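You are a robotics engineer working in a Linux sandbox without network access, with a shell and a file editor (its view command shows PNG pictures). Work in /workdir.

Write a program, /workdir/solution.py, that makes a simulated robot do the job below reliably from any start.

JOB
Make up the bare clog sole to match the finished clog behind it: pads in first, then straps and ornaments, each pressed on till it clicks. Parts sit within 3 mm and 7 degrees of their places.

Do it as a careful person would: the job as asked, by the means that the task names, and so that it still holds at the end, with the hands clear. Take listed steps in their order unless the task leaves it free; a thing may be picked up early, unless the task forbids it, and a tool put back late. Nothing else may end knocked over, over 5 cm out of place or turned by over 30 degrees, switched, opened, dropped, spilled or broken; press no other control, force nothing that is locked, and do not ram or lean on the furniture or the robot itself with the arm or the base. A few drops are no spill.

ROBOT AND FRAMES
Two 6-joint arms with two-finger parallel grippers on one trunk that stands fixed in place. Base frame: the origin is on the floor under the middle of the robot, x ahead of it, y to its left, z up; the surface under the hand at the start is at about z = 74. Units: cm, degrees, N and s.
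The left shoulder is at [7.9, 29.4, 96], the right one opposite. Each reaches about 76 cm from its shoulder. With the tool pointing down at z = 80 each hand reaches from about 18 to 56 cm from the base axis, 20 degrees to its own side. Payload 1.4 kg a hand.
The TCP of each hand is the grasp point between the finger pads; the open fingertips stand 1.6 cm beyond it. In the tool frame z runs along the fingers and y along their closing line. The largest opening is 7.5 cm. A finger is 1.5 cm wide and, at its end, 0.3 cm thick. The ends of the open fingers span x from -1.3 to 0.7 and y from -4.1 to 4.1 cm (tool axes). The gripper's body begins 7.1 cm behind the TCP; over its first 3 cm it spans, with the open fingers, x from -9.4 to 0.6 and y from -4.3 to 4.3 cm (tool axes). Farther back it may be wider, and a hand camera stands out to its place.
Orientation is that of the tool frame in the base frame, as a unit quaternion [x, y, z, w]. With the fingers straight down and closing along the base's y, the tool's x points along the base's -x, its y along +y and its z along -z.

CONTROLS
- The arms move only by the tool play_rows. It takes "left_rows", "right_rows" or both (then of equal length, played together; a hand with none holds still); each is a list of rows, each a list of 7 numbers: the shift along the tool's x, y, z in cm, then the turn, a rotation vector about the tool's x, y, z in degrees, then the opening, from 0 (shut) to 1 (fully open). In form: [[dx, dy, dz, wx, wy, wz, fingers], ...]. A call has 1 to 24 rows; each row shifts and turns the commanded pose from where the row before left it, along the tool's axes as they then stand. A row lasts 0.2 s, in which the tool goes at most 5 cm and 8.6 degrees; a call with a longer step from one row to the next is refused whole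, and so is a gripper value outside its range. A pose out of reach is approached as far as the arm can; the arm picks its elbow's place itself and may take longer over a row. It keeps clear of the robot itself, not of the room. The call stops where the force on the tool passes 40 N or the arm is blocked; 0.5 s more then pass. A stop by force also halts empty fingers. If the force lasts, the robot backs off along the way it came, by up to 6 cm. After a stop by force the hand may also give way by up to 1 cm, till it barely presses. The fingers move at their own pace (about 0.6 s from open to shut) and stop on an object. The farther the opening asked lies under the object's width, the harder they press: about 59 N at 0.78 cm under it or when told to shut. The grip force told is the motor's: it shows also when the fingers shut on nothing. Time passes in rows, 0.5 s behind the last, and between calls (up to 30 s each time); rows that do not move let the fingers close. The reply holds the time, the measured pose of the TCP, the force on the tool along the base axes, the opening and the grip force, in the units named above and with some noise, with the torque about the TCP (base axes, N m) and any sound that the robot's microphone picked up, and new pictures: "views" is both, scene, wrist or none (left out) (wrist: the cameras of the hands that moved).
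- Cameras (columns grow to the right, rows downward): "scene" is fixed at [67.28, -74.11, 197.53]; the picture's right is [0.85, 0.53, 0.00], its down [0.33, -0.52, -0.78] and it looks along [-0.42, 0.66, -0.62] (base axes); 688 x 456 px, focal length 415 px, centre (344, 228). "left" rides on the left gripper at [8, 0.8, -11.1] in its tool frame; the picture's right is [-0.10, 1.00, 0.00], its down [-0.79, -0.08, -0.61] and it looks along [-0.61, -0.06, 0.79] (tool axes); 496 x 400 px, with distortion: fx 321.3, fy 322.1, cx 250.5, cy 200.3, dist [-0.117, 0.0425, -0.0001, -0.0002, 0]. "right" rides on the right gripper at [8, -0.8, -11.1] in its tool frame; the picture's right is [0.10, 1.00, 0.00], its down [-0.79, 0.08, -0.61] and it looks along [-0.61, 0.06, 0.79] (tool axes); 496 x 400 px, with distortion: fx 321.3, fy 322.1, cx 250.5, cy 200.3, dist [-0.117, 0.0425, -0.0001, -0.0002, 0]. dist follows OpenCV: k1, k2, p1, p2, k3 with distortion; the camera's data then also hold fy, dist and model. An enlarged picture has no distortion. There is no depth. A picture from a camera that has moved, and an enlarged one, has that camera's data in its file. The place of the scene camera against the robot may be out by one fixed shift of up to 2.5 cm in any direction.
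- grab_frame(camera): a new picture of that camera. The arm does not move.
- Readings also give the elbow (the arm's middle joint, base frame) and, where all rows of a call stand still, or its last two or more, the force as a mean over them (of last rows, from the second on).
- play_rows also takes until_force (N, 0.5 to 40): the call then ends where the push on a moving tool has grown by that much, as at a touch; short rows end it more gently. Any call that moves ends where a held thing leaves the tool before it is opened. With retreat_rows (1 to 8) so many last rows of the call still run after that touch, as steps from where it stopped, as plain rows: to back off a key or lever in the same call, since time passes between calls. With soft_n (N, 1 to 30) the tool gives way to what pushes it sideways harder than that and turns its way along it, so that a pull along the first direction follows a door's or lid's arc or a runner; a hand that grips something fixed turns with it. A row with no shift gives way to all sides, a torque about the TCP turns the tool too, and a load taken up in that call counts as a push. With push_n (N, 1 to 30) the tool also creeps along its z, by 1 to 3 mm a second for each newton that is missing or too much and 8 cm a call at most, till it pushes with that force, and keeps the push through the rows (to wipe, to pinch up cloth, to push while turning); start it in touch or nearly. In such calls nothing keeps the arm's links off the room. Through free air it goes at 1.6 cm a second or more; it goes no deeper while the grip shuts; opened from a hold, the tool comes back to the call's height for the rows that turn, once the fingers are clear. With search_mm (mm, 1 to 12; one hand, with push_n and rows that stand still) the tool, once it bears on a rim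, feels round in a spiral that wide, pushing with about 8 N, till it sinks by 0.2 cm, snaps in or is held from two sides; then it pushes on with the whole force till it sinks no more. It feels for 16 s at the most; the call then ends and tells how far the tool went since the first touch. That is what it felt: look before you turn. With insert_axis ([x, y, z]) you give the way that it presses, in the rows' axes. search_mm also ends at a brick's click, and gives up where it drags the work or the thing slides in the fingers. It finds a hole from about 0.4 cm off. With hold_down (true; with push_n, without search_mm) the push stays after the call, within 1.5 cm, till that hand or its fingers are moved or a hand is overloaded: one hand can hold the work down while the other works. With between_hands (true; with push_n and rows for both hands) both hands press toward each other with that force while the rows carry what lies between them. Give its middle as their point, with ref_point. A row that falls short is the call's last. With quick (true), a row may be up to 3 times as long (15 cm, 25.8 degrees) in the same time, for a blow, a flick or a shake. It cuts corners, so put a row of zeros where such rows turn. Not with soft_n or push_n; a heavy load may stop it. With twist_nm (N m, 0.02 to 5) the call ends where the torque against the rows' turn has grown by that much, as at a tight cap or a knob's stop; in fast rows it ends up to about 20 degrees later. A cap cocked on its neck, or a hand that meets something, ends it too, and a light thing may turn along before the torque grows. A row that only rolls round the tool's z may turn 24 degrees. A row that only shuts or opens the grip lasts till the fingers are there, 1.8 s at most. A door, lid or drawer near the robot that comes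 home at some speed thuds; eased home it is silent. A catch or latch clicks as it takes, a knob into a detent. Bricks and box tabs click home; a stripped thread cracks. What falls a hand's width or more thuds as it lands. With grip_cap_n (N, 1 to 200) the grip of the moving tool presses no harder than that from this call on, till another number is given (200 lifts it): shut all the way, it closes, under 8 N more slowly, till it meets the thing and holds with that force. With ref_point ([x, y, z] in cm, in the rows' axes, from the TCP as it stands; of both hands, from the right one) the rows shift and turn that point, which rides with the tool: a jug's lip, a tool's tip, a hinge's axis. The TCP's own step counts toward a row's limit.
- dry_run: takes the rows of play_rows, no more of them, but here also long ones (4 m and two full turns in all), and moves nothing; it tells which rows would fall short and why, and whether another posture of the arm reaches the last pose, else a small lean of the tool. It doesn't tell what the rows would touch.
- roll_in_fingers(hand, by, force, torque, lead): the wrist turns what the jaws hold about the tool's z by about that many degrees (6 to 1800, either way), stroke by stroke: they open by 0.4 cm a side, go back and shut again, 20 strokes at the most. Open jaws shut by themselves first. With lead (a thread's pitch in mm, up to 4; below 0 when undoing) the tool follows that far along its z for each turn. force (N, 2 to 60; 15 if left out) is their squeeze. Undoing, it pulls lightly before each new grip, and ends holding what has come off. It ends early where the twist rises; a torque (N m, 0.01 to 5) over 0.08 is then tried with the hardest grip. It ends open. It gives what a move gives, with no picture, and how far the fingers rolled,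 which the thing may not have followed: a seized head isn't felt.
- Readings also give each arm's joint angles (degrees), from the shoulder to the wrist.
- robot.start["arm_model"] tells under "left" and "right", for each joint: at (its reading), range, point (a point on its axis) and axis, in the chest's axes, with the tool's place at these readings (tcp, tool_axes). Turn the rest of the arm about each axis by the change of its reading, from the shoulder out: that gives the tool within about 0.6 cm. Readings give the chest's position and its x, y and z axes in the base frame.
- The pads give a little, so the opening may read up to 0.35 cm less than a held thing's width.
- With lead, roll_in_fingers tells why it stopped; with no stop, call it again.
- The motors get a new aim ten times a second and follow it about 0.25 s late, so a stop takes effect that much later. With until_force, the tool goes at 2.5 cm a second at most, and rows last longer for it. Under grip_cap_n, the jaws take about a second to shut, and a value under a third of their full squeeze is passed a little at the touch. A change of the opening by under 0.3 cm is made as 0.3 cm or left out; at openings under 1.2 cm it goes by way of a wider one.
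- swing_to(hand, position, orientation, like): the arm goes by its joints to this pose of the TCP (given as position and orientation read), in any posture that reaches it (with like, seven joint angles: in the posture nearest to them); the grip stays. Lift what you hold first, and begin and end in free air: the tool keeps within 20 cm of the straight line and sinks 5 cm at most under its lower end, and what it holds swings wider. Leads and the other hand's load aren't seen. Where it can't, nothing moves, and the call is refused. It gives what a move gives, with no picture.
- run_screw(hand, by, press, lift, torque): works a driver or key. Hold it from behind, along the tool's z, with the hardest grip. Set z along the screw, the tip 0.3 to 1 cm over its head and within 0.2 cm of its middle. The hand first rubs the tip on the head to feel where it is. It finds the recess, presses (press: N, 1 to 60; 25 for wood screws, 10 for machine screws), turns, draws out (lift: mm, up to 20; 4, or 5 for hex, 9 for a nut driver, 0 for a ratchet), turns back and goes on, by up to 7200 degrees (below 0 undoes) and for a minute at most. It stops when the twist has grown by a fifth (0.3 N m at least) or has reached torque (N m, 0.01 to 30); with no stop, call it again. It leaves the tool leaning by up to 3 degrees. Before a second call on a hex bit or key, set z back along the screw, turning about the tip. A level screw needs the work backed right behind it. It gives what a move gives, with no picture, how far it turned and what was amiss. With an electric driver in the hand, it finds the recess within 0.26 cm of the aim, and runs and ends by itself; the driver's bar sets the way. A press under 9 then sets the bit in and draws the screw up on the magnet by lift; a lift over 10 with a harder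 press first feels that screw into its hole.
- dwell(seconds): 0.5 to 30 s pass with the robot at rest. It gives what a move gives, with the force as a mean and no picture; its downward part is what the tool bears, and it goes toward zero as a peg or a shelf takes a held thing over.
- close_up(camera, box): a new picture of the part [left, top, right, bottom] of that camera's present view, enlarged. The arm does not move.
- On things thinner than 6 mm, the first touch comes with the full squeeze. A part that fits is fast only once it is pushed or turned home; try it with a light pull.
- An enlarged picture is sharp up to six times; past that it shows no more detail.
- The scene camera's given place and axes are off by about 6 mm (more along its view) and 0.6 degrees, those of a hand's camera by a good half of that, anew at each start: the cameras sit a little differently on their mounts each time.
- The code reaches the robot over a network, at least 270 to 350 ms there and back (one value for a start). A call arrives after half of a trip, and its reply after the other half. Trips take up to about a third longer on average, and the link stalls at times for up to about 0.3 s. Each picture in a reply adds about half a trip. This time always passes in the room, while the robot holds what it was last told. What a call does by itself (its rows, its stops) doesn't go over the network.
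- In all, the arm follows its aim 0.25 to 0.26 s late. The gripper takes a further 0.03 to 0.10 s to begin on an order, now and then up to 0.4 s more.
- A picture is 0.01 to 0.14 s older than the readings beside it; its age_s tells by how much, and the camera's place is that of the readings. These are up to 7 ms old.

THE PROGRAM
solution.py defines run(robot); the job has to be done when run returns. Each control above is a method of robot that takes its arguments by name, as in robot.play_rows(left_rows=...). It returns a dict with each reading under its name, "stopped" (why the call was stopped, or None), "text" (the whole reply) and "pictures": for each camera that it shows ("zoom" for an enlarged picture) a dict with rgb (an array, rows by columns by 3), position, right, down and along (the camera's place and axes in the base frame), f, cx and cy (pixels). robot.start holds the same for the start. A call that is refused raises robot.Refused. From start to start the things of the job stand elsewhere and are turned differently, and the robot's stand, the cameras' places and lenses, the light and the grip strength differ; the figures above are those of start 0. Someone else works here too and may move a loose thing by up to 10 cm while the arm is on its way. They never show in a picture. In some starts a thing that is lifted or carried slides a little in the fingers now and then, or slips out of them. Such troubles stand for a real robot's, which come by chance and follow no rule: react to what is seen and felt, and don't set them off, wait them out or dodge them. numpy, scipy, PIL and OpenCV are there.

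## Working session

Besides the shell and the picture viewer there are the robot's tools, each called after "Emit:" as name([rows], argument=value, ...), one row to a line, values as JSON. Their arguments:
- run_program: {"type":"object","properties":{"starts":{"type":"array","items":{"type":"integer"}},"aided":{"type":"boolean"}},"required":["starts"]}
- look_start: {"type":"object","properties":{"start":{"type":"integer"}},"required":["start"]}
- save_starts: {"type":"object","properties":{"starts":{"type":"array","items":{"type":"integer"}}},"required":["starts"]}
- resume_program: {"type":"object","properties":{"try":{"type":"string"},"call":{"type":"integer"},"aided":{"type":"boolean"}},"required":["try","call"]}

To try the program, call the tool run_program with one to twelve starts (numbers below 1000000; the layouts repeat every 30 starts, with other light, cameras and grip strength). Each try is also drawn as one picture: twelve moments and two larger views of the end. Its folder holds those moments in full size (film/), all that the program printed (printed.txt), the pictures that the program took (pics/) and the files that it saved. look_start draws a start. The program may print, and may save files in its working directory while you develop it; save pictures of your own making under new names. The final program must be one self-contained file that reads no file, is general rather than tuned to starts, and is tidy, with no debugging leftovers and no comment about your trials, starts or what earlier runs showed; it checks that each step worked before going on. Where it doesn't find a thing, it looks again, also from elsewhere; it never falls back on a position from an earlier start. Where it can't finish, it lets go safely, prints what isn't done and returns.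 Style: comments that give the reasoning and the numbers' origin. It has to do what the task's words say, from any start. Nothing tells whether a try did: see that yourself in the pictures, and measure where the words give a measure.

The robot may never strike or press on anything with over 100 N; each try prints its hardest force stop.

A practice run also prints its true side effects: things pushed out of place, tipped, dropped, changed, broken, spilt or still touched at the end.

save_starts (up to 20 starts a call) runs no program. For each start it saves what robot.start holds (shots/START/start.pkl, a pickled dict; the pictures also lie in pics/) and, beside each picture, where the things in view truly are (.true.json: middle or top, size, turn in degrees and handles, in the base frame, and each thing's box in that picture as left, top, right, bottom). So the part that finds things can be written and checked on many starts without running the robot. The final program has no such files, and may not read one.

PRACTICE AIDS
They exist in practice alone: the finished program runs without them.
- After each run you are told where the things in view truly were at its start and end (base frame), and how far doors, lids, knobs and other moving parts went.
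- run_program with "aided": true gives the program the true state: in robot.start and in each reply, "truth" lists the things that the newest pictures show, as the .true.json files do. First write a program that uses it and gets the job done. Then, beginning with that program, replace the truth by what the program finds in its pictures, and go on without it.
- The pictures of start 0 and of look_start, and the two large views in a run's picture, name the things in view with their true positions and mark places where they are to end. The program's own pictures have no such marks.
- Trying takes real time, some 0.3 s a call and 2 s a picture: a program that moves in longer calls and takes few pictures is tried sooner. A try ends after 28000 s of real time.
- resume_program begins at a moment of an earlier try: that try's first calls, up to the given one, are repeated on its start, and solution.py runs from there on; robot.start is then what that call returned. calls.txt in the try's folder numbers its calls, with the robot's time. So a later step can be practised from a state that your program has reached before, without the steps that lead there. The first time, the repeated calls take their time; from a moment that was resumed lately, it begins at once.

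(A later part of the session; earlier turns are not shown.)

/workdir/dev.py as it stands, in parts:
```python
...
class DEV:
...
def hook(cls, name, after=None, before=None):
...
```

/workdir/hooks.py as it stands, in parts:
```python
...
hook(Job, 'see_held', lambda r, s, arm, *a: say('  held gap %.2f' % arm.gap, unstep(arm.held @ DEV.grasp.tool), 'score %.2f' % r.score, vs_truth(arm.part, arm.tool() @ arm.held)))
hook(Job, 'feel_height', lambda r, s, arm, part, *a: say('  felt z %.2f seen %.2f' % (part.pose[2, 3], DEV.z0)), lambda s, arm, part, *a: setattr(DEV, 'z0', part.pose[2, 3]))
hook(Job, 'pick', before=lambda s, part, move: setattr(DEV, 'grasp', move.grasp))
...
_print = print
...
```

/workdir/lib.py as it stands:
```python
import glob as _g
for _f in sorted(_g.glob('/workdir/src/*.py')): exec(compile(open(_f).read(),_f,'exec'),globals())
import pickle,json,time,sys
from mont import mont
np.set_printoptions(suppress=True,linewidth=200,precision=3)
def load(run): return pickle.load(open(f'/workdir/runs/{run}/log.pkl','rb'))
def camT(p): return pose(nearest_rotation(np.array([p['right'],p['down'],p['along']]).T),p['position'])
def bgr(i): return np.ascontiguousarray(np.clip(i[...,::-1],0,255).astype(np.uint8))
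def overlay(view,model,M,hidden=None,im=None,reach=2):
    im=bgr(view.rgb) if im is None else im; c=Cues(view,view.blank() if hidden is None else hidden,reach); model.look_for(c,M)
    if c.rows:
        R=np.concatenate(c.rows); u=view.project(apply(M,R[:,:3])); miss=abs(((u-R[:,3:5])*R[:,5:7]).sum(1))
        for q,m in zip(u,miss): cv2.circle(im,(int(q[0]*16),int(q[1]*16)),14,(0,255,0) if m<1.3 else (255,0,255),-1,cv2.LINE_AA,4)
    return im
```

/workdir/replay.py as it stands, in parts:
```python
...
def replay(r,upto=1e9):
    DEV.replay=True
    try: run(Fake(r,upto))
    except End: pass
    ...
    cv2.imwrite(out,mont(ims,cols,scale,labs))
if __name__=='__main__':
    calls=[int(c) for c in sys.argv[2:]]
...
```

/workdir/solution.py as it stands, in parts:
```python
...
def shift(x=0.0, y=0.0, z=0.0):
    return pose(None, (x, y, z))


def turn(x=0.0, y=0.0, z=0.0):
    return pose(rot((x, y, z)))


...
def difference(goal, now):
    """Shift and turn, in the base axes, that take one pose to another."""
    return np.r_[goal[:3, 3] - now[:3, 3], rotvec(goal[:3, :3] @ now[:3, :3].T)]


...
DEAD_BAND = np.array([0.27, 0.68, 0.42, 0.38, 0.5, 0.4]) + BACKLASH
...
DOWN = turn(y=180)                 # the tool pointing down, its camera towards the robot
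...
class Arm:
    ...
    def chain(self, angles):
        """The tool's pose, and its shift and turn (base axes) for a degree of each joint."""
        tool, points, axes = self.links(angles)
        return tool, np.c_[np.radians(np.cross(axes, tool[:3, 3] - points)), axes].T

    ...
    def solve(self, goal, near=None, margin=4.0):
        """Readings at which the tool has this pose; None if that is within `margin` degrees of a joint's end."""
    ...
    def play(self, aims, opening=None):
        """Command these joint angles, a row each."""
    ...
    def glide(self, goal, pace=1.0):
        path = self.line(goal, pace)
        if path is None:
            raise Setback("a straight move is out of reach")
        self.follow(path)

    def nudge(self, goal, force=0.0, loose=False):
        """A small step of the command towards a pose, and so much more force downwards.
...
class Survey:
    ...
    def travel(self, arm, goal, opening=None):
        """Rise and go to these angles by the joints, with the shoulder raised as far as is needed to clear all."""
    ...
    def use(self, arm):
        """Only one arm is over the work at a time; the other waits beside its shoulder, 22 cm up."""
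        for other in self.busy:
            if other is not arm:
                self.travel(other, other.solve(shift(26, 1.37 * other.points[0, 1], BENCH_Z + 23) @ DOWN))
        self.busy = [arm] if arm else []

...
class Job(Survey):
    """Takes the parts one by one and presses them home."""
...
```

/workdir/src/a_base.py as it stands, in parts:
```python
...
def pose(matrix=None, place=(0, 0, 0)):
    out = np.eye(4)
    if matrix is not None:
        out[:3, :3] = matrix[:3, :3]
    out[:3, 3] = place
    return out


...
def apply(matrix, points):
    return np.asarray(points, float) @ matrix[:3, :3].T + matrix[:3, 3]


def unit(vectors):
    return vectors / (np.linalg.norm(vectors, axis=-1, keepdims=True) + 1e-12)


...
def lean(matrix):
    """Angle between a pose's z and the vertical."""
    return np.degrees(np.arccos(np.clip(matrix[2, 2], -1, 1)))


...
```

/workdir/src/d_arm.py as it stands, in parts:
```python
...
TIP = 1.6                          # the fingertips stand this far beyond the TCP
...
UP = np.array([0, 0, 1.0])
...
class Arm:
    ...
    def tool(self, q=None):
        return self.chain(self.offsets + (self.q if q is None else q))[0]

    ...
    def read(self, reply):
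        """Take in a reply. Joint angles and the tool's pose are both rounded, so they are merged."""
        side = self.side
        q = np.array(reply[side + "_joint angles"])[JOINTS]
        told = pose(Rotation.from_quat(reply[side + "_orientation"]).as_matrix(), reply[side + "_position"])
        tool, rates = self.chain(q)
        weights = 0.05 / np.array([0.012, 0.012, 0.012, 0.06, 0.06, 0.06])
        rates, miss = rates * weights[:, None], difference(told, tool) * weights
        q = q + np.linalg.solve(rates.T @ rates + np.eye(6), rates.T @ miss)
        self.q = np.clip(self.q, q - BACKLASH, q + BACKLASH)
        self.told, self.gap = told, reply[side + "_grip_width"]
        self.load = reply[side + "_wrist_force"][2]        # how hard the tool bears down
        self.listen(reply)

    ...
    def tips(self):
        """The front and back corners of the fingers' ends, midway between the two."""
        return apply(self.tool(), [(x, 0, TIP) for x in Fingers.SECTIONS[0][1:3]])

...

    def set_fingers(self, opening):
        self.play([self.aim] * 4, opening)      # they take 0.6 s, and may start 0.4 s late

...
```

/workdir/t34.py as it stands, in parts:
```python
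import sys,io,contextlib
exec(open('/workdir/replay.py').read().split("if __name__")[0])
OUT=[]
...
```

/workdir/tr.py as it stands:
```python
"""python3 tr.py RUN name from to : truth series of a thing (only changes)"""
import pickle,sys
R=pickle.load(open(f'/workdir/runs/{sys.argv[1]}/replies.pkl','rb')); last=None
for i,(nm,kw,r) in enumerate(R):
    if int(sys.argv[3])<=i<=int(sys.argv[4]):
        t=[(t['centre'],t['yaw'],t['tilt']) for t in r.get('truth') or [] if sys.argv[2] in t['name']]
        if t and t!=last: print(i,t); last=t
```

Emit:
run_program(starts=[19,21,24,25], aided=true)

```text
start 19: the program ran to its end; ended at 134 s after 68 calls; force stops 0; side effects: none; picture: runs/021_start19/film.png
truly, at the start (base frame, cm): bare clog sole middle [53.9, 8.4, 75.7], turned -86.0 degrees; round clog pad middle [51.4, -9.2, 74.4], turned -116.0 degrees; long clog pad middle [65.2, 3.1, 74.4], turned -80.0 degrees; yellow clog strap middle [61.7, 26.2, 76.2], turned -94.0 degrees; brass ornament middle [42.1, 3.2, 74.4], turned -84.0 degrees; red clog strap middle [61.4, 39.3, 76.8], turned -81.0 degrees; flower ornament middle [41.6, -7.5, 74.4], turned -78.0 degrees; blue clog strap middle [42.9, 21.1, 77.4], turned -125.0 degrees; brass ornament middle [45.2, -12.1, 74.4], turned -122.0 degrees; red tape gun middle [55.7, 54.2, 76.9], turned 5.0 degrees; knob rose middle [54.3, -42.0, 74.4], turned -90.0 degrees; small brown carton right bottom flap middle [44.1, 74.5, 74.4], turned to -0.0 degrees (shut 90.0, open 0.0); small brown carton back bottom flap middle [43.7, 78.0, 75.1], turned to 0.0 degrees (shut 90.0, open 0.0)
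truly, at the end (base frame, cm): bare clog sole middle [53.9, 8.4, 75.7], turned -86.0 degrees; round clog pad middle [51.4, -9.2, 74.4], turned -116.0 degrees; long clog pad middle [65.2, 3.1, 74.4], turned -80.0 degrees; yellow clog strap middle [61.7, 26.2, 76.2], turned -94.0 degrees; red clog strap middle [61.4, 39.3, 76.8], turned -81.0 degrees; flower ornament middle [41.6, -7.5, 74.4], turned -78.0 degrees; blue clog strap middle [42.9, 21.1, 77.4], turned -125.0 degrees; brass ornament middle [45.2, -12.1, 74.4], turned -122.0 degrees; keyhole shield middle [53.8, -48.0, 74.4], turned -90.0 degrees; latch follower middle [54.3, -54.2, 75.1], turned -90.0 degrees; red tape gun middle [55.7, 54.2, 76.9], turned 5.0 degrees; latch bolt middle [60.4, -49.3, 74.9], turned -90.0 degrees
truly, parts that move: small brown carton right bottom flap turns from 90 (shut) to 0 (open) degrees: -0 at the start, -0 to -0 on the way, -0 at the end; small brown carton back bottom flap turns from 90 (shut) to 0 (open) degrees: 0 at the start, 0 to 0 on the way, 0 at the end
[67] The long pad: no arm reaches it.
[67] The long pad: no arm reaches it.
[67] The long pad: no arm reaches it.
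[67] The long pad: no arm reaches it.
[67] The long pad: no arm reaches it.
[67] The long pad: no arm reaches it.
[67] The long pad: no arm reaches it.
[67] The long pad: no arm reaches it.
[67] The long pad: no arm reaches it.
[67] The long pad: no arm reaches it.
[67] The long pad: no arm reaches it.
[67] The long pad: no arm reaches it.
[67] The long pad: no arm reaches it.
[67] The long pad: no arm reaches it.
[67] Stopped: the long pad could not be seated.
[68] Not done: long pad, round pad, yellow strap, red strap, blue strap, brass ornament, brass ornament, flower ornament.
[68] cpu 37

start 21: the program ran to its end; ended at 1056 s after 889 calls; force stops 0; side effects: none; picture: runs/021_start21/film.png
truly, at the start (base frame, cm): bare clog sole middle [59.3, 18.1, 75.7], turned -107.0 degrees; round clog pad middle [64.6, -2.9, 74.4], turned -121.0 degrees; long clog pad middle [52.6, -9.5, 74.4], turned -90.0 degrees; yellow clog strap middle [68.0, 36.1, 76.2], turned -79.0 degrees; brass ornament middle [47.7, 8.1, 74.4], turned -52.0 degrees; red clog strap middle [63.1, 43.9, 76.8], turned -87.0 degrees; flower ornament middle [39.4, -4.6, 74.4], turned -92.0 degrees; blue clog strap middle [50.3, 40.7, 77.4], turned -100.0 degrees; brass ornament middle [47.0, -10.5, 74.4], turned -68.0 degrees; knob rose middle [54.3, -37.0, 74.4], turned -90.0 degrees
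truly, at the end (base frame, cm): bare clog sole middle [59.1, 18.1, 75.7], turned -108.0 degrees; round clog pad middle [61.6, 25.7, 77.2], turned -108.0 degrees; long clog pad middle [57.6, 13.2, 77.2], turned -109.0 degrees; yellow clog strap middle [56.6, 9.8, 78.6], turned -109.0 degrees; brass ornament middle [58.7, 17.2, 83.1], turned -35.0 degrees; red clog strap middle [57.7, 13.5, 79.2], turned -108.0 degrees; flower ornament middle [57.7, 13.5, 81.9], turned 11.0 degrees; blue clog strap middle [58.7, 17.2, 79.8], turned -108.0 degrees; brass ornament middle [56.6, 9.8, 80.8], turned -26.0 degrees; keyhole shield middle [53.8, -43.0, 74.4], turned -90.0 degrees; knob rose middle [54.3, -37.0, 74.4], turned -90.0 degrees; latch bolt middle [60.4, -44.3, 74.9], turned -90.0 degrees; red tape gun middle [55.7, 59.2, 76.9], turned 5.0 degrees
truly, parts that move: small brown carton right bottom flap turns from 90 (shut) to 0 (open) degrees: -0 at the start, -0 to -0 on the way, -0 at the end; small brown carton back top flap turns from 90 (shut) to 0 (open) degrees: 0 at the start, 0 to 0 on the way, 0 at the end; small brown carton back wall turns from 90 (shut) to 0 (open) degrees: 178 at the start, 178 to 178 on the way, 178 at the end; small brown carton back bottom flap turns from 90 (shut) to 0 (open) degrees: 0 at the start, 0 to 0 on the way, 0 at the end
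[169] The long pad: the fingers didn't shut on it as they should.
[335] The round pad: the fingers didn't shut on it as they should.
[732] The flower ornament: it was not where it had been seen.
[758] The flower ornament: it is out of reach.
[889] The clog is made up.
[889] cpu 47

start 24: the program ran to its end; ended at 1234 s after 1081 calls; force stops 0; side effects: none; picture: runs/021_start24/film.png
truly, at the start (base frame, cm): bare clog sole middle [55.4, 5.8, 75.7], turned -96.0 degrees; round clog pad middle [62.8, -17.1, 74.4], turned -114.0 degrees; long clog pad middle [52.2, -12.9, 74.4], turned 128.0 degrees; yellow clog strap middle [70.4, 24.9, 76.2], turned -63.0 degrees; brass ornament middle [45.3, -2.4, 74.4], turned 48.0 degrees; red clog strap middle [57.3, 32.7, 76.8], turned -64.0 degrees; flower ornament middle [45.5, -9.0, 74.4], turned -81.0 degrees; blue clog strap middle [44.9, 27.0, 77.4], turned -76.0 degrees; brass ornament middle [37.9, -9.2, 74.4], turned -1.0 degrees
truly, at the end (base frame, cm): bare clog sole middle [55.3, 5.7, 75.7], turned -96.0 degrees; round clog pad middle [56.1, 13.6, 77.2], turned -97.0 degrees; long clog pad middle [54.9, 0.6, 77.2], turned 83.0 degrees; yellow clog strap middle [54.7, -2.8, 78.6], turned -96.0 degrees; brass ornament middle [54.7, -2.8, 80.8], turned 25.0 degrees; red clog strap middle [54.9, 1.0, 79.2], turned -96.0 degrees; flower ornament middle [54.9, 1.0, 81.9], turned -97.0 degrees; blue clog strap middle [55.1, 4.8, 79.8], turned -96.0 degrees; brass ornament middle [55.1, 4.8, 83.1], turned 22.0 degrees; knob rose middle [54.3, -47.0, 74.4], turned -90.0 degrees; keyhole shield middle [53.8, -53.0, 74.4], turned -90.0 degrees; red tape gun middle [55.7,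 49.2, 76.9], turned 5.0 degrees; latch follower middle [54.3, -59.2, 75.1], turned -90.0 degrees; small brown carton back bottom flap middle [43.7, 73.0, 75.1], turned to 0.0 degrees (shut 90.0, open 0.0); latch bolt middle [60.4, -54.3, 74.9], turned -90.0 degrees
truly, parts that move: small brown carton back bottom flap turns from 90 (shut) to 0 (open) degrees: 0 at the start, 0 to 0 on the way, 0 at the end; small brown carton right bottom flap turns from 90 (shut) to 0 (open) degrees: -0 at the start, -0 to -0 on the way, -0 at the end; small brown carton right wall turns from 90 (shut) to 0 (open) degrees: 2 at the start, 2 to 2 on the way, 2 at the end; small brown carton back wall turns from 90 (shut) to 0 (open) degrees: 178 at the start, 178 to 178 on the way, 178 at the end; small brown carton back top flap turns from 90 (shut) to 0 (open) degrees: 0 at the start, 0 to 0 on the way, 0 at the end; small brown carton right top flap turns from 90 (shut) to 0 (open) degrees: -0 at the start, -0 to -0 on the way, -0 at the end
[205] The round pad: the fingers didn't shut on it as they should.
[296] The round pad: the fingers didn't shut on it as they should.
[673] The flower ornament: it was not where it had been seen.
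[852] The brass ornament: it didn't go into its hole.
[984] The brass ornament: it didn't go into its hole.
[1081] The clog is made up.
[1081] cpu 41

start 25: the program ran to its end; ended at 267 s after 181 calls; force stops 0; side effects: none; picture: runs/021_start25/film.png
truly, at the start (base frame, cm): bare clog sole middle [54.0, 14.7, 75.7], turned -84.0 degrees; round clog pad middle [65.7, 4.4, 74.4], turned -115.0 degrees; long clog pad middle [52.5, -3.9, 74.4], turned -103.0 degrees; yellow clog strap middle [57.1, 31.2, 76.2], turned -77.0 degrees; brass ornament middle [42.9, 15.0, 74.4], turned -93.0 degrees; red clog strap middle [58.7, 43.2, 75.0], turned -38.0 degrees; blue clog strap middle [44.8, 32.7, 77.4], turned -118.0 degrees; brass ornament middle [50.2, -12.2, 74.4], turned -62.0 degrees; latch follower middle [54.3, -49.2, 75.1], turned -90.0 degrees; keyhole shield middle [53.8, -43.0, 74.4], turned -90.0 degrees; knob rose middle [54.3, -37.0, 74.4], turned -90.0 degrees; latch bolt middle [60.4, -44.3, 74.9], turned -90.0 degrees; red tape gun middle [55.7, 59.2, 76.9], turned 5.0 degrees; small brown carton right bottom flap middle [44.1, 79.5, 74.4], turned to -0.0 degrees (shut 90.0, open 0.0); dead bolt middle [66.3, -45.8, 75.2], turned -90.0 degrees
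truly, at the end (base frame, cm): bare clog sole middle [54.0, 14.7, 75.7], turned -84.0 degrees; round clog pad middle [67.7, 3.0, 74.4], turned -94.0 degrees; long clog pad middle [54.8, 9.5, 77.2], turned -84.0 degrees; yellow clog strap middle [57.1, 31.2, 76.2], turned -77.0 degrees; red clog strap middle [58.7, 43.2, 75.0], turned -38.0 degrees; blue clog strap middle [44.8, 32.7, 77.4], turned -118.0 degrees; brass ornament middle [50.2, -12.2, 74.4], turned -62.0 degrees; keyhole shield middle [53.8, -43.0, 74.4], turned -90.0 degrees; latch follower middle [54.3, -49.2, 75.1], turned -90.0 degrees; knob rose middle [54.3, -37.0, 74.4], turned -90.0 degrees; red tape gun middle [55.7, 59.2, 76.9], turned 5.0 degrees; latch bolt middle [60.4, -44.3, 74.9], turned -90.0 degrees
truly, parts that move: small brown carton right bottom flap turns from 90 (shut) to 0 (open) degrees: -0 at the start, -0 to -0 on the way, -0 at the end
[176] The round pad: the fingers didn't shut on it as they should.
[180] The round pad: no arm reaches it.
[180] The round pad: no arm reaches it.
[180] The round pad: no arm reaches it.
[180] The round pad: no arm reaches it.
[180] The round pad: no arm reaches it.
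[180] The round pad: no arm reaches it.
[180] The round pad: no arm reaches it.
[180] The round pad: no arm reaches it.
[180] The round pad: no arm reaches it.
[180] The round pad: no arm reaches it.
[180] The round pad: no arm reaches it.
[180] The round pad: no arm reaches it.
[180] The round pad: no arm reaches it.
[180] Stopped: the round pad could not be seated.
[181] Not done: round pad, yellow strap, red strap, blue strap, brass ornament, brass ornament, flower ornament.
[181] cpu 73
```

```bash
cd /workdir; f(){ sed -n "/^\[$2 /,/^\[$3 /p" runs/$1/log.txt | grep -v "  off" | sed -E 's/ [0-9]+s\]/]/; s/ +/ /g' | cut -c1-150; }; grep -E "calib|PATTERN|confirm long" runs/021_start19/log.txt | cut -c1-200; echo; grep -B8 -m1 "didn't shut" runs/021_start25/log.txt | cut -c1-160; echo; grep -B6 "didn't shut" runs/021_start2[14]/log.txt -h| cut -c1-160; python3 tr.py 021_start25 round 150 180;  python3 tr.py 021_start21 long 140 170; python3 tr.py 021_start21 round 300 336; python3 tr.py 021_start24 round 180 297
```

```text
[44 68s] calib miss 0.12 n 14 scores [1.0, 1.0, 1.0, 0.99, 0.99, 0.98, 0.99, 1.0, 0.97, 0.97, 0.97, 1.0, 1.0, 1.0] fing [0.94, 0.9] vs truth [ 1.15 -1.06  0.  ] yaw -87.8/-86.0 tilt 0
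[50 84s] PATTERN [79.86  9.12 80.96] -92.4 [('bra', 'blu', 0.0), ('bra', 'yel', 0.0), ('flo', 'red', -30.0)]
[55 87s]   confirm long pad [ 51.72 -10.85  74.02] REJECTED
[64 97s]   confirm long pad [66.14  1.66 73.99] lean 1 vs truth [ 1.2  -1.58 -0.19] yaw 96.6/-80.0 tilt 0

[142 183s] PRESS [6, 10, 12, 15, 16, 19, 21, 1] no click 
[145 185s] MEASURE long pad [0.12 0.43] score 0.98
[145 185s] MOVE round pad [66.01  6.83] lean 0 left tilt 36 width 4.9450184327652735 to [44. 24.] lean 0
[149 196s]   confirm round pad [66.09  6.8  73.92] lean 0 vs truth [0.34 2.45 0.01] yaw 68.6/-115.0 tilt 0
[152 199s]   confirm round pad [66.16  6.81 74.1 ] lean 1 vs truth [0.46 2.42 0.11] yaw 66.4/-115.0 tilt 0
[167 216s]   touch_down True load 5.5 
[167 216s]   felt z 74.03 seen 74.11
[174 224s]   let go, load -0.2 gap 0.00
[176 228s] PRINT The round pad: the fingers didn't shut on it as they should.

[145 205s] MOVE long pad [48.43 -3.69] lean 0 left tilt 23 width 6.2 home
[150 216s]   confirm long pad [48.9  -4.11 74.1 ] lean 1 vs truth [ 1.43 -2.32  0.1 ] yaw 30.3/-148.0 tilt 0
[153 219s]   confirm long pad [48.84 -4.2  74.16] lean 0 vs truth [ 1.37 -2.41  0.15] yaw 29.7/-148.0 tilt 0
[162 229s]   touch_down True load 3.5 
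[162 229s]   felt z 74.24 seen 74.15
[167 235s]   let go, load -1.7 gap 0.00
[169 239s] PRINT The long pad: the fingers didn't shut on it as they should.
--
[312 409s] MOVE round pad [65.84 -5.73] lean 0 right tilt 41 width 4.344222466854362 to [52. -4.] lean 0
[317 426s]   confirm round pad [65.73 -5.46 73.87] lean 2 vs truth [ 1.33 -2.41 -0.29] yaw 61.2/-121.0 tilt 0
[322 431s]   confirm round pad [65.68 -5.46 73.9 ] lean 2 vs truth [ 1.18 -2.47 -0.17] yaw 63.6/-121.0 tilt 0
[330 440s]   touch_down True load 3.4 
[330 440s]   felt z 74.09 seen 73.83
[333 444s]   let go, load -0.7 gap 0.00
[335 448s] PRINT The round pad: the fingers didn't shut on it as they should.
--
[183 224s] MOVE round pad [ 62.89 -17.13] lean 0 right tilt 36 width 5.0 to [40.  4.] lean 0
[187 234s]   confirm round pad [ 62.74 -17.06  73.75] lean 0 vs truth [-0.12  0.09 -0.15] yaw 66.7/-114.0 tilt 0
[190 237s]   confirm round pad [ 62.63 -17.1   73.83] lean 1 vs truth [-0.18  0.01 -0.13] yaw 68.0/-114.0 tilt 0
[200 249s]   touch_down True load 3.1 
[200 249s]   felt z 73.96 seen 73.87
[203 253s]   let go, load -2.1 gap 0.00
[205 257s] PRINT The round pad: the fingers didn't shut on it as they should.
--
[276 344s] MOVE round pad [44.8   5.31] lean 0 left tilt 16 width 5.0 home
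[281 354s]   confirm round pad [44.72  5.1  73.89] lean 0 vs truth [-0.13  0.19 -0.14] yaw 64.5/-116.0 tilt 0
[284 357s]   confirm round pad [44.59  5.   73.9 ] lean 0 vs truth [-0.31  0.11 -0.08] yaw 63.8/-116.0 tilt 0
[291 365s]   touch_down True load 3.4 
[291 365s]   felt z 74.05 seen 73.92
[294 370s]   let go, load 0.7 gap 0.00
[296 374s] PRINT The round pad: the fingers didn't shut on it as they should.
150 [([65.7, 4.4, 74.4], -115.0, 0)]
174 [([67.7, 3.2, 74.4], -95.0, 0)]
175 [([67.7, 3.0, 74.4], -94.0, 0)]
140 [([47.3, -2.0, 74.7], -148.0, 0)]
141 [([47.3, -2.0, 74.5], -148.0, 0)]
142 [([47.3, -2.0, 74.4], -148.0, 0)]
143 [([47.5, -1.8, 74.5], -148.0, 1)]
144 [([47.5, -1.8, 74.4], -148.0, 0)]
167 [([49.3, -4.5, 74.4], 129.0, 0)]
300 [([64.6, -2.9, 74.4], -121.0, 0)]
333 [([65.9, -1.6, 74.4], -123.0, 0)]
180 [([62.8, -17.1, 74.4], -114.0, 0)]
203 [([66.4, -18.4, 74.4], 158.0, 0)]
252 [([66.4, -18.5, 77.1], 158.0, 1)]
255 [([59.5, -15.2, 86.2], 158.0, 0)]
256 [([40.3, -3.1, 86.3], -118.0, 1)]
258 [([44.3, 3.5, 77.1], -118.0, 1)]
260 [([44.0, 3.8, 75.6], -117.0, 0)]
261 [([43.9, 3.7, 75.3], -117.0, 0)]
262 [([43.9, 3.7, 75.2], -117.0, 0)]
263 [([43.9, 3.8, 75.0], -117.0, 0)]
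264 [([43.9, 3.8, 74.9], -117.0, 0)]
265 [([43.9, 3.8, 74.7], -117.0, 0)]
266 [([44.0, 3.8, 74.6], -117.0, 0)]
268 [([44.0, 3.8, 74.5], -117.0, 0)]
269 [([44.1, 3.9, 74.4], -117.0, 1)]
271 [([44.2, 4.0, 74.4], -117.0, 1)]
273 [([44.3, 4.1, 74.4], -117.0, 1)]
274 [([44.9, 4.8, 75.1], -116.0, 4)]
275 [([44.9, 4.9, 74.4], -116.0, 0)]
294 [([46.4, 5.4, 74.4], -128.0, 0)]
```

```bash
cd /workdir && cat > t36.py <<'EOF'
import sys,io,contextlib
exec(open('/workdir/replay.py').read().split("if __name__")[0])
OUT=[]
class S: part=None
def pre(s,arm,part,grasp,eye): S.part,S.seen,S.g=part,part.pose.copy(),grasp
hook(Job,'feel_height',None,pre)
def post(r,arm,opening):
    if opening==0 and S.part is not None:
        t=arm.tips(); f=unit(arm.tool()[:3,0]*(-1,-1,0)); c=S.seen[:3,3]
        OUT.append('%d %-14s tilt %2.0f w %.1f  tips fwd %s  z %s side %.2f planned corner %.2f gap %.2f'%(DEV.n,S.part.name,180-lean(arm.tool()),S.g.width,(t-c)@f,t[:,2]-S.part.pose[2,3],(t[0]-c)@np.cross(UP,f),(apply(S.seen@S.g.tool,(0.6,0,TIP))-c)@f,arm.gap)); S.part=None
hook(Arm,'set_fingers',post)
for r in sys.argv[1:]:
    DEV.replies=[]; OUT.append(r)
    with contextlib.redirect_stdout(io.StringIO()): replay(r)
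_print('\n'.join(OUT))
EOF
python3 t36.py 021_start21 021_start24 021_start25
```

```text
021_start21
120 long pad       tilt  8 w 4.0  tips fwd [-0.69  0.7 ]  z [0.57 0.76] side -0.20 planned corner -0.62 gap 3.89
167 long pad       tilt 22 w 6.2  tips fwd [-0.64  0.66]  z [0.61 1.14] side -0.02 planned corner -0.25 gap 0.00
211 long pad       tilt  0 w 4.0  tips fwd [-0.87  0.53]  z [0.15 0.15] side -0.29 planned corner -0.75 gap 3.89
265 long pad       tilt 31 w 6.2  tips fwd [-0.17  1.04]  z [0.44 1.15] side 0.36 planned corner -0.14 gap 6.11
333 round pad      tilt 41 w 4.3  tips fwd [-1.38 -0.32]  z [0.45 1.37] side 0.01 planned corner -0.86 gap 0.00
353 round pad      tilt 44 w 4.7  tips fwd [-0.93  0.08]  z [0.41 1.38] side -0.08 planned corner -0.40 gap 4.29
419 round pad      tilt 31 w 5.0  tips fwd [-0.08  1.12]  z [0.46 1.18] side 0.01 planned corner -0.14 gap 4.88
671 brass ornament tilt 30 w 1.7  tips fwd [-0.32  0.89]  z [0.35 1.04] side -0.22 planned corner -0.22 gap 1.58
755 flower ornament tilt 35 w 2.7  tips fwd [-0.22  0.93]  z [0.24 1.04] side 0.02 planned corner -0.12 gap 2.61
802 flower ornament tilt 42 w 2.7  tips fwd [0.12 1.16]  z [0.27 1.19] side 0.07 planned corner -0.06 gap 2.61
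857 brass ornament tilt 30 w 1.7  tips fwd [-0.3   0.92]  z [0.69 1.38] side -0.04 planned corner -0.22 gap 1.49
021_start24
96 long pad       tilt 30 w 6.2  tips fwd [-0.5   0.71]  z [0.15 0.85] side -0.07 planned corner -0.14 gap 6.05
203 round pad      tilt 36 w 5.0  tips fwd [-0.3   0.84]  z [0.57 1.38] side -0.00 planned corner -0.09 gap 0.00
251 round pad      tilt 41 w 4.2  tips fwd [-0.39  0.67]  z [0.09 1.01] side 0.04 planned corner -0.02 gap 4.03
294 round pad      tilt 16 w 5.0  tips fwd [-0.44  0.91]  z [1.37 1.76] side -0.21 planned corner -0.41 gap 0.00
335 round pad      tilt 24 w 5.0  tips fwd [-0.21  1.07]  z [0.39 0.95] side 0.09 planned corner -0.25 gap 4.83
626 brass ornament tilt 23 w 1.7  tips fwd [-0.35  0.94]  z [0.45 0.99] side -0.20 planned corner -0.37 gap 1.53
706 flower ornament tilt 31 w 2.7  tips fwd [0.02 1.22]  z [0.16 0.88] side 0.02 planned corner -0.22 gap 2.62
756 brass ornament tilt 22 w 1.7  tips fwd [-0.7  0.6]  z [0.2  0.72] side 0.02 planned corner -0.37 gap 1.64
886 brass ornament tilt 29 w 1.7  tips fwd [-0.57  0.65]  z [0.21 0.9 ] side 0.08 planned corner -0.22 gap 1.51
1021 brass ornament tilt 22 w 1.7  tips fwd [-0.54  0.75]  z [0.3  0.83] side 0.10 planned corner -0.37 gap 1.62
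021_start25
91 long pad       tilt 24 w 6.2  tips fwd [-0.21  1.08]  z [0.45 1.01] side -0.13 planned corner -0.25 gap 6.04
174 round pad      tilt 36 w 4.9  tips fwd [-0.77  0.36]  z [0.31 1.13] side 0.23 planned corner -0.93 gap 0.00
```

```bash
cd /workdir && grep -B7 -E "was not where|out of reach" runs/021_start2[14]/log.txt -h| sed -E 's/ +/ /g' | cut -c1-150; sed -n '/^\[7[0-9][0-9] .*MOVE brass/,/^\[852 /p' runs/021_start24/log.txt | sed -E 's/ [0-9]+s\]/]/; s/ +/ /g; s/yaw.*//' | head -60 | cut -c1-110
```

```text
[720 869s] PRESS [6, 9, 11, 16, 1] CLICK 
[720 869s] let go, load 0.8 gap 1.55
[724 872s] MEASURE brass ornament [0.17 0.48] score 0.80
[724 872s] MOVE flower ornament [40.26 -6.26] lean 0 left tilt 41 width 2.7 home
[728 878s] confirm flower ornament [40.61 -6.55 74.28] lean 1 vs truth [ 1.26 -1.98 0.33] yaw -3.7/-92.0 tilt 0
[731 881s] confirm flower ornament [40.54 -6.66 74.29] REJECTED
[732 881s] confirm flower ornament [40.58 -6.74 74.25] REJECTED
[732 881s] PRINT The flower ornament: it was not where it had been seen.
[736 887s] confirm flower ornament [40.6 -6.62 74.15] lean 0 vs truth [ 1.16 -1.91 0.44] yaw 55.9/-92.0 tilt 0
[736 887s] MOVE flower ornament [40.56 -6.52] lean 0 left tilt 36 width 2.7 home
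[739 892s] confirm flower ornament [40.53 -6.46 74.41] lean 1 vs truth [ 1.22 -2. 0.35] yaw 56.3/-92.0 tilt 0
[742 895s] confirm flower ornament [40.55 -6.64 74.33] lean 1 vs truth [ 1.2 -2.12 0.34] yaw 56.1/-92.0 tilt 0
[752 906s] touch_down True load 4.0 
[752 906s] felt z 74.18 seen 74.29
[758 912s] held gap 2.61 [-0.23 0. 0.21 0.22 -2.41 -0.06] score 0.86 vs truth [ 1.31 -2.34 0.19] yaw 56.3/-91.0 tilt 1
[758 912s] PRINT The flower ornament: it is out of reach.
--
[660 779s] PRESS [-1] CLICK 
[660 779s] let go, load -1.4 gap 1.51
[664 783s] MEASURE brass ornament [0.09 0.29] score 0.77
[664 783s] MOVE flower ornament [45.14 -8.59] lean 0 left tilt 30 width 2.7 home
[669 794s] confirm flower ornament [45.4 -8.9 74.13] lean 0 vs truth [-0.08 0.12 0.21] yaw 9.2/-81.0 tilt 0
[672 797s] confirm flower ornament [45.2 -8.92 74.25] REJECTED
[673 797s] confirm flower ornament [45.23 -8.97 74.22] REJECTED
[673 797s] PRINT The flower ornament: it was not where it had been seen.
[738] MOVE brass ornament [37.56 -8.9 ] lean 0 left tilt 23 width 1.7 home
[743] confirm brass ornament [37.81 -9.25 73.92] lean 0 vs truth [-0.06 -0.05 0. ] 
[746] confirm brass ornament [37.63 -9.19 74.17] lean 1 vs truth [-0.24 -0.03 0.19] 
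[754] touch_down True load 3.2 
[754] felt z 74.14 seen 74.14
[759] held gap 1.64 [-0.46 -0.01 0.17 0.16 -2.52 -0.05] score 0.91 vs truth [-0.13 -0.27 0.08] 
[763] held gap 1.64 [-0.46 -0.02 0.17 0.12 -2.69 -0.03] score 0.86 vs truth [ 0.02 0. -0.08] 
[763] sole [55.23 6. 77.41] -96.1 score 0.93 vs truth [-0.06 0.3 0.01] 
[765] sole [55.23 6.07 77.39] -96.2 score 0.92 vs truth [-0.06 0.37 -0.01] 
[768] held gap 1.64 [-0.44 -0.02 0.17 0.12 -3.41 -0.02] score 0.86 vs truth [ 0.02 -0.02 0.06] 
[768] sole [55.26 6.04 77.52] -96.0 score 0.95 vs truth [-0.03 0.34 0.12] 
[768] off [-0.04 0.05 0.44 -0.43 -0.19 -0.35] load 0.9
[769] off [-0.07 0.09 0.39 -0.36 -0.14 -0.37] load -2.0
[770] off [ 0.14 -0.17 1.24 -0.88 -0.57 -0.37] load -0.9
[771] off [ 0.05 -0.08 1.27 -0.64 -0.38 -0.38] load -1.2
[772] off [ 0.1 -0.17 1.38 -0.61 -0.74 -0.1 ] load -1.1
[775] held gap 1.64 [-0.44 -0.02 0.17 0.11 -3.58 -0.01] score 0.88 vs truth [ 0.06 0.02 -0.01] 
[775] sole [55.24 6.03 77.49] -96.1 score 0.93 vs truth [-0.05 0.32 0.09] 
[775] off [ 0.13 -0.19 1.4 -0.72 -0.84 -0.07] load 0.8
[776] off [-0.05 0.04 1.08 0.21 -0.07 -0.06] load -0.5
[777] off [-0.02 -0.01 1.09 0.1 -0.15 -0.06] load 0.3
[778] off [-0.04 0.02 0.84 0.19 -0.08 -0.06] load 1.2
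[779] off [-0.08 0.03 0.62 0.19 0.05 0.21] load 0.2
[782] held gap 1.64 [-0.43 -0.02 0.17 0.15 -3.6 -0.02] score 0.88 vs truth [-0.01 -0.01 -0.02] 
[782] sole [55.19 6.07 77.43] -96.0 score 0.93 vs truth [-0.11 0.36 0.03] 
[782] off [-0.06 -0.06 0.65 0.05 0.07 0.13] load 0.5
[783] off [-0.04 -0.09 0.55 -0.03 0.01 0.13] load 0.5
[784] off [-0.01 -0.17 0.44 -0.19 -0.06 -0.04] load 4.2
[785] off [-0.01 -0.15 0.38 -0.2 -0.07 -0.04] load 2.0
[786] off [ 0.03 -0.12 0.43 -0.44 -0.26 0.02] load 4.1
[789] held gap 1.64 [-0.43 -0.02 0.17 0.14 -3.92 -0.01] score 0.86 vs truth [-0.01 0.08 -0.06] 
[789] sole [55.21 6.1 77.43] -96.0 score 0.93 vs truth [-0.08 0.4 0.03] 
[789] off [-0.02 -0.14 0.41 -0.73 -0.45 -0.03] load 0.6
[790] off [-0.16 0.04 0.43 -0.25 -0.06 -0.03] load -0.8
[791] off [-0.11 -0.01 0.41 -0.27 -0.08 -0.02] load 0.0
[792] off [-0.01 -0.08 0.38 -0.28 -0.09 0.02] load 0.2
[793] off [ 0.02 -0.1 0.43 -0.1 0.05 0.01] load 0.5
[796] held gap 1.64 [-0.43 -0.02 0.17 0.13 -4.01 0. ] score 0.86 vs truth [ 0.03 0.02 -0.07] 
[796] sole [55.27 6.09 77.42] -96.0 score 0.94 vs truth [-0.03 0.38 0.02] 
[796] off [-0.01 -0.08 0.41 -0.2 0. 0.02] load 3.5
[797] off [-0.03 -0.06 0.37 -0.16 0.04 0.02] load 0.1
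[798] off [-0.02 -0.06 0.37 -0.17 0.02 0.03] load 2.9
[799] off [-0.02 -0.06 0.37 -0.17 0.02 0.03] load 2.6
[800] off [ 0.01 -0.05 0.38 -0.13 -0.08 -0.28] load 3.3
[803] held gap 1.64 [-0.42 -0.02 0.17 0.16 -4.07 -0.01] score 0.88 vs truth [ 0.06 0.04 -0.11] 
[803] sole [55.23 6.12 77.38] -96.0 score 0.93 vs truth [-0.06 0.41 -0.02] 
[803] off [ 0.04 -0.1 0.4 -0.3 -0.09 -0.31] load 3.8
[804] off [ 0.04 -0.09 0.4 -0.3 -0.1 -0.3 ] load 2.9
[805] off [ 0.05 -0.09 0.39 -0.28 -0.11 -0.29] load 1.6
[806] off [ 0.05 -0.09 0.39 -0.28 -0.11 -0.28] load 1.5
[807] off [ 0.06 -0.13 0.44 -0.21 0.06 -0.03] load -0.7
[810] held gap 1.64 [-0.42 -0.02 0.17 0.17 -4.12 -0.01] score 0.88 vs truth [ 0.11 0.04 -0.08] 
[810] sole [55.26 6.1 77.42] -96.0 score 0.95 vs truth [-0.04 0.4 0.02] 
[810] off [ 0.08 -0.1 0.4 -0.24 0.01 0.04] load 2.4
[813] PRESS [4, 10, 0] no click 
[813] off [ 0.26 -0.17 0.44 -0.3 -0.39 0.17] load 0.2
[814] off [ 0.31 -0.18 0.38 -0.3 -0.53 0.21] load 1.6
[815] off [ 0.14 0.04 0.54 0.15 -0.16 0.21] load -1.5
[816] off [ 0.15 0.02 0.57 0.12 -0.18 0.21] load -0.1
[819] held gap 1.64 [-0.42 -0.02 0.17 0.13 -4.19 0.01] score 0.86 vs truth [ 0.09 0.1 -0.03] 
```

```bash
cd /workdir && cat > raw.py <<'EOF'
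"""python3 raw.py RUN a b [a b ...]: commands and readings"""
import sys,io,contextlib
exec(open('/workdir/replay.py').read().split("if __name__")[0])
A=[int(k) for k in sys.argv[2:]]; OUT=[]
def post(r,arm,reply):
    if any(a<=DEV.n<=b for a,b in zip(A[::2],A[1::2])):
        kw=DEV.replies[-1][1]; rows=kw[arm.side+'_rows']
        OUT.append('%d n%d t%.1f pos %s F %s q %s lead %s bias %s gap %.1f'%(DEV.n,len(rows),DEV.t,np.array(reply[arm.side+'_position']),np.round(reply[arm.side+'_wrist_force']).astype(int),np.round(arm.q,1),np.round(arm.aim-arm.q,1),np.round(arm.bias,1)[1:4],arm.gap))
hook(Arm,'read',post)
with contextlib.redirect_stdout(io.StringIO()): replay(sys.argv[1],max(A))
_print('\n'.join(' '.join(o.split()) for o in OUT))
EOF
python3 raw.py 021_start24 199 203 271 275 290 294 764 778
```

```text
199 n1 t247.8 pos [ 62.28 -16.75 76.02] F [-3 0 3] q [ 17.7 63.3 62.7 23.4 112.6 30.2] lead [-0.6 1.2 0.1 -0.8 -0.6 -0.4] bias [-0.1 -0.1 -0. ] gap 6.6
200 n1 t248.8 pos [ 62.28 -16.75 76.01] F [-2 0 3] q [ 17.7 63.3 62.7 23.4 112.6 30.2] lead [-0.6 1.4 0.2 -1. -0.6 -0.4] bias [-0.1 -0.1 -0. ] gap 6.6
201 n1 t249.9 pos [ 61.95 -16.89 76.19] F [-1 -1 -1] q [ 17.7 63.2 62.3 25. 112.6 30.6] lead [-0.5 -1.6 -0.2 -0.1 0.2 0.3] bias [-0.1 -0.1 -0. ] gap 6.6
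202 n1 t250.9 pos [ 62.18 -16.83 76.55] F [ 0 0 -1] q [ 17.7 63. 61.9 25.2 112.6 30.6] lead [-0.5 -1.4 -0.3 0.2 0.2 0.2] bias [-0.1 0. -0.2] gap 6.6
203 n4 t252.9 pos [ 62.22 -16.83 76.65] F [-1 0 -2] q [ 17.7 63. 61.7 25.4 112.6 30.6] lead [-0.5 -1.4 -0.1 -0. 0.2 0.2] bias [-0.1 0. -0.2] gap 0.0
271 n1 t337.0 pos [43.81 3.91 76.01] F [ 0 -1 3] q [ 39. 44.6 104.8 -10.4 76.4 -19.7] lead [ 0. 1.6 0.1 -0.5 -0.4 -0.1] bias [-0. -0.3 -0.2] gap 4.0
272 n1 t338.1 pos [43.86 3.94 76.01] F [-1 0 3] q [ 39. 44.6 104.8 -10.7 76.4 -19.7] lead [ 0. 1.7 0.1 -0.5 -0.4 -0.1] bias [-0. -0.3 -0.2] gap 4.0
273 n1 t339.1 pos [43.94 3.98 76.01] F [-1 -2 4] q [ 39. 44.7 104.8 -10.9 76.4 -19.7] lead [-0. 1.8 0.2 -0.4 -0.4 -0.1] bias [-0. -0.3 -0.2] gap 4.0
274 n1 t340.1 pos [44.59 4.66 76.66] F [0 0 2] q [ 39. 44.7 104.8 -13.5 76. -19.7] lead [-0. 0.6 -0.5 -0.4 -0.4 -0.1] bias [-0. -0.3 -0.2] gap 4.0
275 n4 t342.0 pos [44.59 4.67 76.65] F [-2 -1 1] q [ 39. 44.7 104.8 -13.5 76. -19.7] lead [-0. 0.6 -0.5 -0.3 -0.4 -0.1] bias [-0. -0.3 -0.2] gap 5.6
290 n1 t364.3 pos [44.29 4.7 75.9 ] F [0 0 2] q [33.2 48.4 87.2 27.7 91.5 7.9] lead [ 0.3 1. 0.1 -0.5 0.4 -0.2] bias [ 0. -0.1 0. ] gap 6.6
291 n1 t365.3 pos [44.29 4.7 75.89] F [0 0 3] q [33.2 48.4 87.2 27.7 91.5 7.9] lead [ 0.3 1.2 0.1 -0.7 0.4 -0.2] bias [ 0. -0.1 0. ] gap 6.6
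292 n1 t366.6 pos [44.08 4.83 76.24] F [-3 2 -1] q [33.1 48.2 86.8 29.1 91.1 8.5] lead [-0.3 -1.4 -0.4 0.1 -0.4 0.2] bias [ 0. -0.1 0. ] gap 6.6
293 n1 t367.6 pos [44.1 4.77 76.33] F [ 0 0 -1] q [33.1 48.1 86.7 29.2 91.1 8.6] lead [-0.3 -1.3 -0.6 0.3 -0.4 0.1] bias [-0.2 -0.1 -0.1] gap 6.6
294 n4 t369.9 pos [44.39 4.55 77.31] F [-1 1 1] q [33.1 47. 86.4 29.7 90.7 8.6] lead [-0.2 -0.1 -0.3 -0.2 -0. 0.1] bias [-0.2 -0.1 -0.1] gap 0.0
764 n1 t910.7 pos [54.15 4.93 87.66] F [-7 3 0] q [26.7 58.2 41.6 58.9 86.3 -7. ] lead [ 0.4 0.5 -0.4 0.2 -0.6 -0.2] bias [-0.2 -0.8 0.6] gap 1.6
766 n3 t912.6 pos [54.17 5.04 85.32] F [ 6 -2 1] q [26.7 58.2 46.8 53.9 86.2 -7.5] lead [ 0.4 -1.3 -0.3 0.2 -0.1 -0.2] bias [-0.2 -0.8 0.6] gap 1.6
769 n1 t914.7 pos [54.09 5.04 85.27] F [ 0 0 -2] q [26.7 58.2 46.9 53.9 86.2 -7.5] lead [ 0.4 -0.5 -1.5 0.9 0.1 0.1] bias [-0.2 -0.8 0.6] gap 1.6
770 n1 t915.8 pos [54.35 4.9 86.12] F [-8 5 -1] q [26.7 58.3 45.1 55. 86.2 -7.5] lead [ 0.4 0.2 -0.8 0.4 0.3 0.3] bias [-0.2 -0.8 0.6] gap 1.6
771 n1 t916.8 pos [54.25 4.94 86.15] F [-7 4 -1] q [26.7 58.3 44.8 55.5 86.2 -7.5] lead [ 0.5 0.4 -0.9 0.4 0.4 0.5] bias [-0.2 -0.8 0.6] gap 1.6
772 n1 t917.9 pos [54.32 4.85 86.26] F [-1 1 -1] q [26.9 58.3 44.6 55.5 86.6 -7.2] lead [ 0.4 1. -1.4 1. 0.1 0.4] bias [-0.2 -0.8 0.6] gap 1.6
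773 n1 t918.9 pos [54.34 4.83 86.24] F [0 0 1] q [26.9 58.6 44.1 55.8 86.6 -7.2] lead [ 0.3 1.1 -1.5 1.3 0. 0.4] bias [-0.2 -0.8 0.6] gap 1.6
776 n1 t921.0 pos [54.12 4.95 85.93] F [-5 2 0] q [26.9 59.7 42.5 57.5 86.6 -7.2] lead [ 0.2 0.3 -0.2 0.1 -0.1 0.5] bias [-0.2 -0.8 0.6] gap 1.6
777 n1 t922.0 pos [54.26 5.03 85.96] F [ 3 -1 0] q [26.9 59.7 42.5 57.3 86.6 -7.2] lead [ 0.2 0.4 0.1 -0.1 -0.2 0.5] bias [-0.2 -0.8 0.6] gap 1.6
778 n1 t923.1 pos [54.18 4.97 85.69] F [1 0 1] q [26.9 59.7 43. 56.9 86.6 -7.2] lead [ 0.1 0.3 -0. -0.1 -0.3 0.5] bias [-0.2 -0.8 0.6] gap 1.6
```

```bash
cd /workdir && cat > x5.py <<'EOF'
def nudge2(arm, goal, sr, sig, kick):
    tool, rates = arm.chain(arm.q + arm.offsets)
    miss = difference(goal, tool)
    for part, most in ((miss[:2], 0.15), (miss[2:3], 0.15), (miss[3:], 1.0)):
        size = np.linalg.norm(part) + 1e-9
        part *= min(0.7 * size, most) / size
    w = 1 / np.array([.03, .03, .03, sr, sr, .15]); J = rates * w[:, None]
    dq = np.linalg.solve(J.T @ J + np.diag(1 / np.array(sig) ** 2), J.T @ (w * miss))
    if kick:
        s = np.sign(dq) * (np.abs(dq) * np.linalg.norm(rates[:3], axis=0) > 0.035)
        dq = dq + kick * np.abs(s) * (s - arm.p) * DEAD_BAND
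    q0 = arm.q; arm.play([arm.aim + dq])
    arm.p = np.clip(arm.p + (dq - (arm.q - q0)) / DEAD_BAND, -1, 1)
    arm.p = np.where(np.abs(arm.q - q0) > 0.06, np.sign(arm.q - q0), arm.p)
def _run(robot):
    job = Job(robot); rng = np.random.default_rng(1); job.bench.ceiling = 86
    arm = job.left; job.use(arm); res = []
    V = {'A': None, 'B': (.3, (.3, .3, .25, 1, 1, 1), 0), 'C': (.3, (.3, .3, .25, 1, 1, 1), .4), 'D': (.3, (.3, .5, .5, 1, 1, 1), .25)}
    for rep in range(3):
      for r, tilt in ((57, 30), (44, 0), (50, 16), (32, 0)):
        for k in V:
            b = rng.uniform(-40, -10); goal = shift(6, 30) @ turn(z=b) @ shift(r + rng.uniform(-1, 1), 0, 90) @ turn(y=-tilt) @ DOWN
            q = arm.solve(shift(z=2.5) @ goal)
            if q is None: goal = goal @ shift(z=-3) @ shift(z=0); goal[2, 3] = 90; q = arm.solve(shift(z=2.5) @ goal)
            if q is None: continue
            job.travel(arm, q); arm.glide(shift(z=.4) @ goal); arm.p = np.clip((arm.aim - arm.q - arm.bias) / DEAD_BAND, -1, 1)
            E = [difference(arm.tool(), goal)]
            for i in range(14):
                g = goal if i < 8 else shift(*(turn(z=rep * 120 + 30)[:3, 0] * .15)) @ goal
                arm.nudge(g) if V[k] is None else nudge2(arm, g, *V[k])
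                E.append(difference(arm.tool(), g))
            t0 = arm.tool(); arm.play([arm.q + arm.bias] * 4); E.append(difference(arm.tool(), t0))
            res.append((k, r, arm.q[2], np.array(E)))
    pickle.dump(res, open('res.pkl', 'wb'))
EOF
cat src/*.py dev.py hooks.py x5.py > solution.py
```

```text
(no output)
```

Emit:
run_program(starts=[1,3], aided=true)

```text
start 1: the program ran to its end; ended at 740 s after 613 calls; force stops 0; side effects: none; picture: runs/022_start1/film.png
truly, at the start (base frame, cm): bare clog sole middle [47.3, 17.7, 75.7], turned 84.0 degrees; round clog pad middle [37.1, 7.6, 74.4], turned -87.0 degrees; long clog pad middle [30.4, 4.1, 74.4], turned -77.0 degrees; yellow clog strap middle [58.3, 35.0, 76.2], turned -113.0 degrees; brass ornament middle [30.7, 18.0, 74.4], turned -82.0 degrees; red clog strap middle [49.7, 43.5, 76.8], turned -51.0 degrees; flower ornament middle [41.3, 1.1, 74.4], turned 4.0 degrees; blue clog strap middle [37.7, 37.7, 77.4], turned -121.0 degrees; brass ornament middle [36.1, 0.5, 74.4], turned -118.0 degrees; finished clog middle [67.8, 15.5, 82.8], turned -90.0 degrees; red tape gun middle [45.7, 59.2, 76.9], turned 5.0 degrees; pattern riser middle [67.8, 15.5, 76.0], turned -90.0 degrees
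truly, at the end (base frame, cm): bare clog sole middle [47.3, 17.7, 75.7], turned 84.0 degrees; round clog pad middle [37.1, 7.6, 74.4], turned -87.0 degrees; long clog pad middle [30.4, 4.1, 74.4], turned -77.0 degrees; yellow clog strap middle [58.3, 35.0, 76.2], turned -113.0 degrees; brass ornament middle [30.7, 18.0, 74.4], turned -82.0 degrees; red clog strap middle [49.7, 43.5, 76.8], turned -51.0 degrees; flower ornament middle [41.3, 1.1, 74.4], turned 4.0 degrees; blue clog strap middle [37.7, 37.7, 77.4], turned -121.0 degrees; brass ornament middle [36.1, 0.5, 74.4], turned -118.0 degrees; keyhole shield middle [43.8, -43.0, 74.4], turned -90.0 degrees; latch follower middle [44.3, -49.2, 75.1], turned -90.0 degrees; knob rose middle [44.3, -37.0, 74.4], turned -90.0 degrees; latch bolt middle [50.4, -44.3, 74.9], turned -90.0 degrees; finished clog middle [67.8, 15.5, 82.8], turned -90.0 degrees; pattern riser middle [67.8, 15.5, 76.0], turned -90.0 degrees; dead bolt middle [56.3, -45.8, 75.2], turned -90.0 degrees
[613] cpu 3

start 3: the program ran to its end; ended at 718 s after 613 calls; force stops 0; side effects: none; picture: runs/022_start3/film.png
truly, at the start (base frame, cm): bare clog sole middle [49.9, 17.8, 75.7], turned -83.0 degrees; round clog pad middle [56.8, -7.8, 74.4], turned -98.0 degrees; long clog pad middle [45.8, 0.1, 74.4], turned -92.0 degrees; yellow clog strap middle [54.4, 34.9, 76.2], turned -85.0 degrees; brass ornament middle [34.2, 9.1, 74.4], turned -104.0 degrees; red clog strap middle [52.9, 44.4, 76.8], turned -85.0 degrees; flower ornament middle [35.0, -0.1, 74.4], turned -67.0 degrees; blue clog strap middle [35.2, 25.7, 77.4], turned -87.0 degrees; brass ornament middle [47.9, -8.9, 74.4], turned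 -80.0 degrees; red tape gun middle [50.7, 59.2, 76.9], turned 5.0 degrees; knob rose middle [49.3, -37.0, 74.4], turned -90.0 degrees; small brown carton right bottom flap middle [39.1, 79.5, 74.4], turned to -0.0 degrees (shut 90.0, open 0.0); small brown carton back bottom flap middle [38.7, 83.0, 75.1], turned to 0.0 degrees (shut 90.0, open 0.0)
truly, at the end (base frame, cm): bare clog sole middle [49.9, 17.8, 75.7], turned -83.0 degrees; round clog pad middle [56.8, -7.8, 74.4], turned -98.0 degrees; long clog pad middle [45.8, 0.1, 74.4], turned -92.0 degrees; yellow clog strap middle [54.4, 34.9, 76.2], turned -85.0 degrees; red clog strap middle [52.9, 44.4, 76.8], turned -85.0 degrees; flower ornament middle [35.0, -0.1, 74.4], turned -67.0 degrees; blue clog strap middle [35.2, 25.7, 77.4], turned -87.0 degrees; brass ornament middle [47.9, -8.9, 74.4], turned -80.0 degrees; keyhole shield middle [48.8, -43.0, 74.4], turned -90.0 degrees; latch follower middle [49.3, -49.2, 75.1], turned -90.0 degrees; knob rose middle [49.3, -37.0, 74.4], turned -90.0 degrees; latch bolt middle [55.4, -44.2, 74.9], turned -90.0 degrees; finished clog middle [72.8, 15.5, 82.8], turned -90.0 degrees; dead bolt middle [61.3, -45.7, 75.2], turned -90.0 degrees; pattern riser middle [72.8, 15.5, 76.0], turned -90.0 degrees
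truly, parts that move: small brown carton right bottom flap turns from 90 (shut) to 0 (open) degrees: -0 at the start, -0 to -0 on the way, -0 at the end; small brown carton back bottom flap turns from 90 (shut) to 0 (open) degrees: 0 at the start, 0 to 0 on the way, 0 at the end
[613] cpu 2
```

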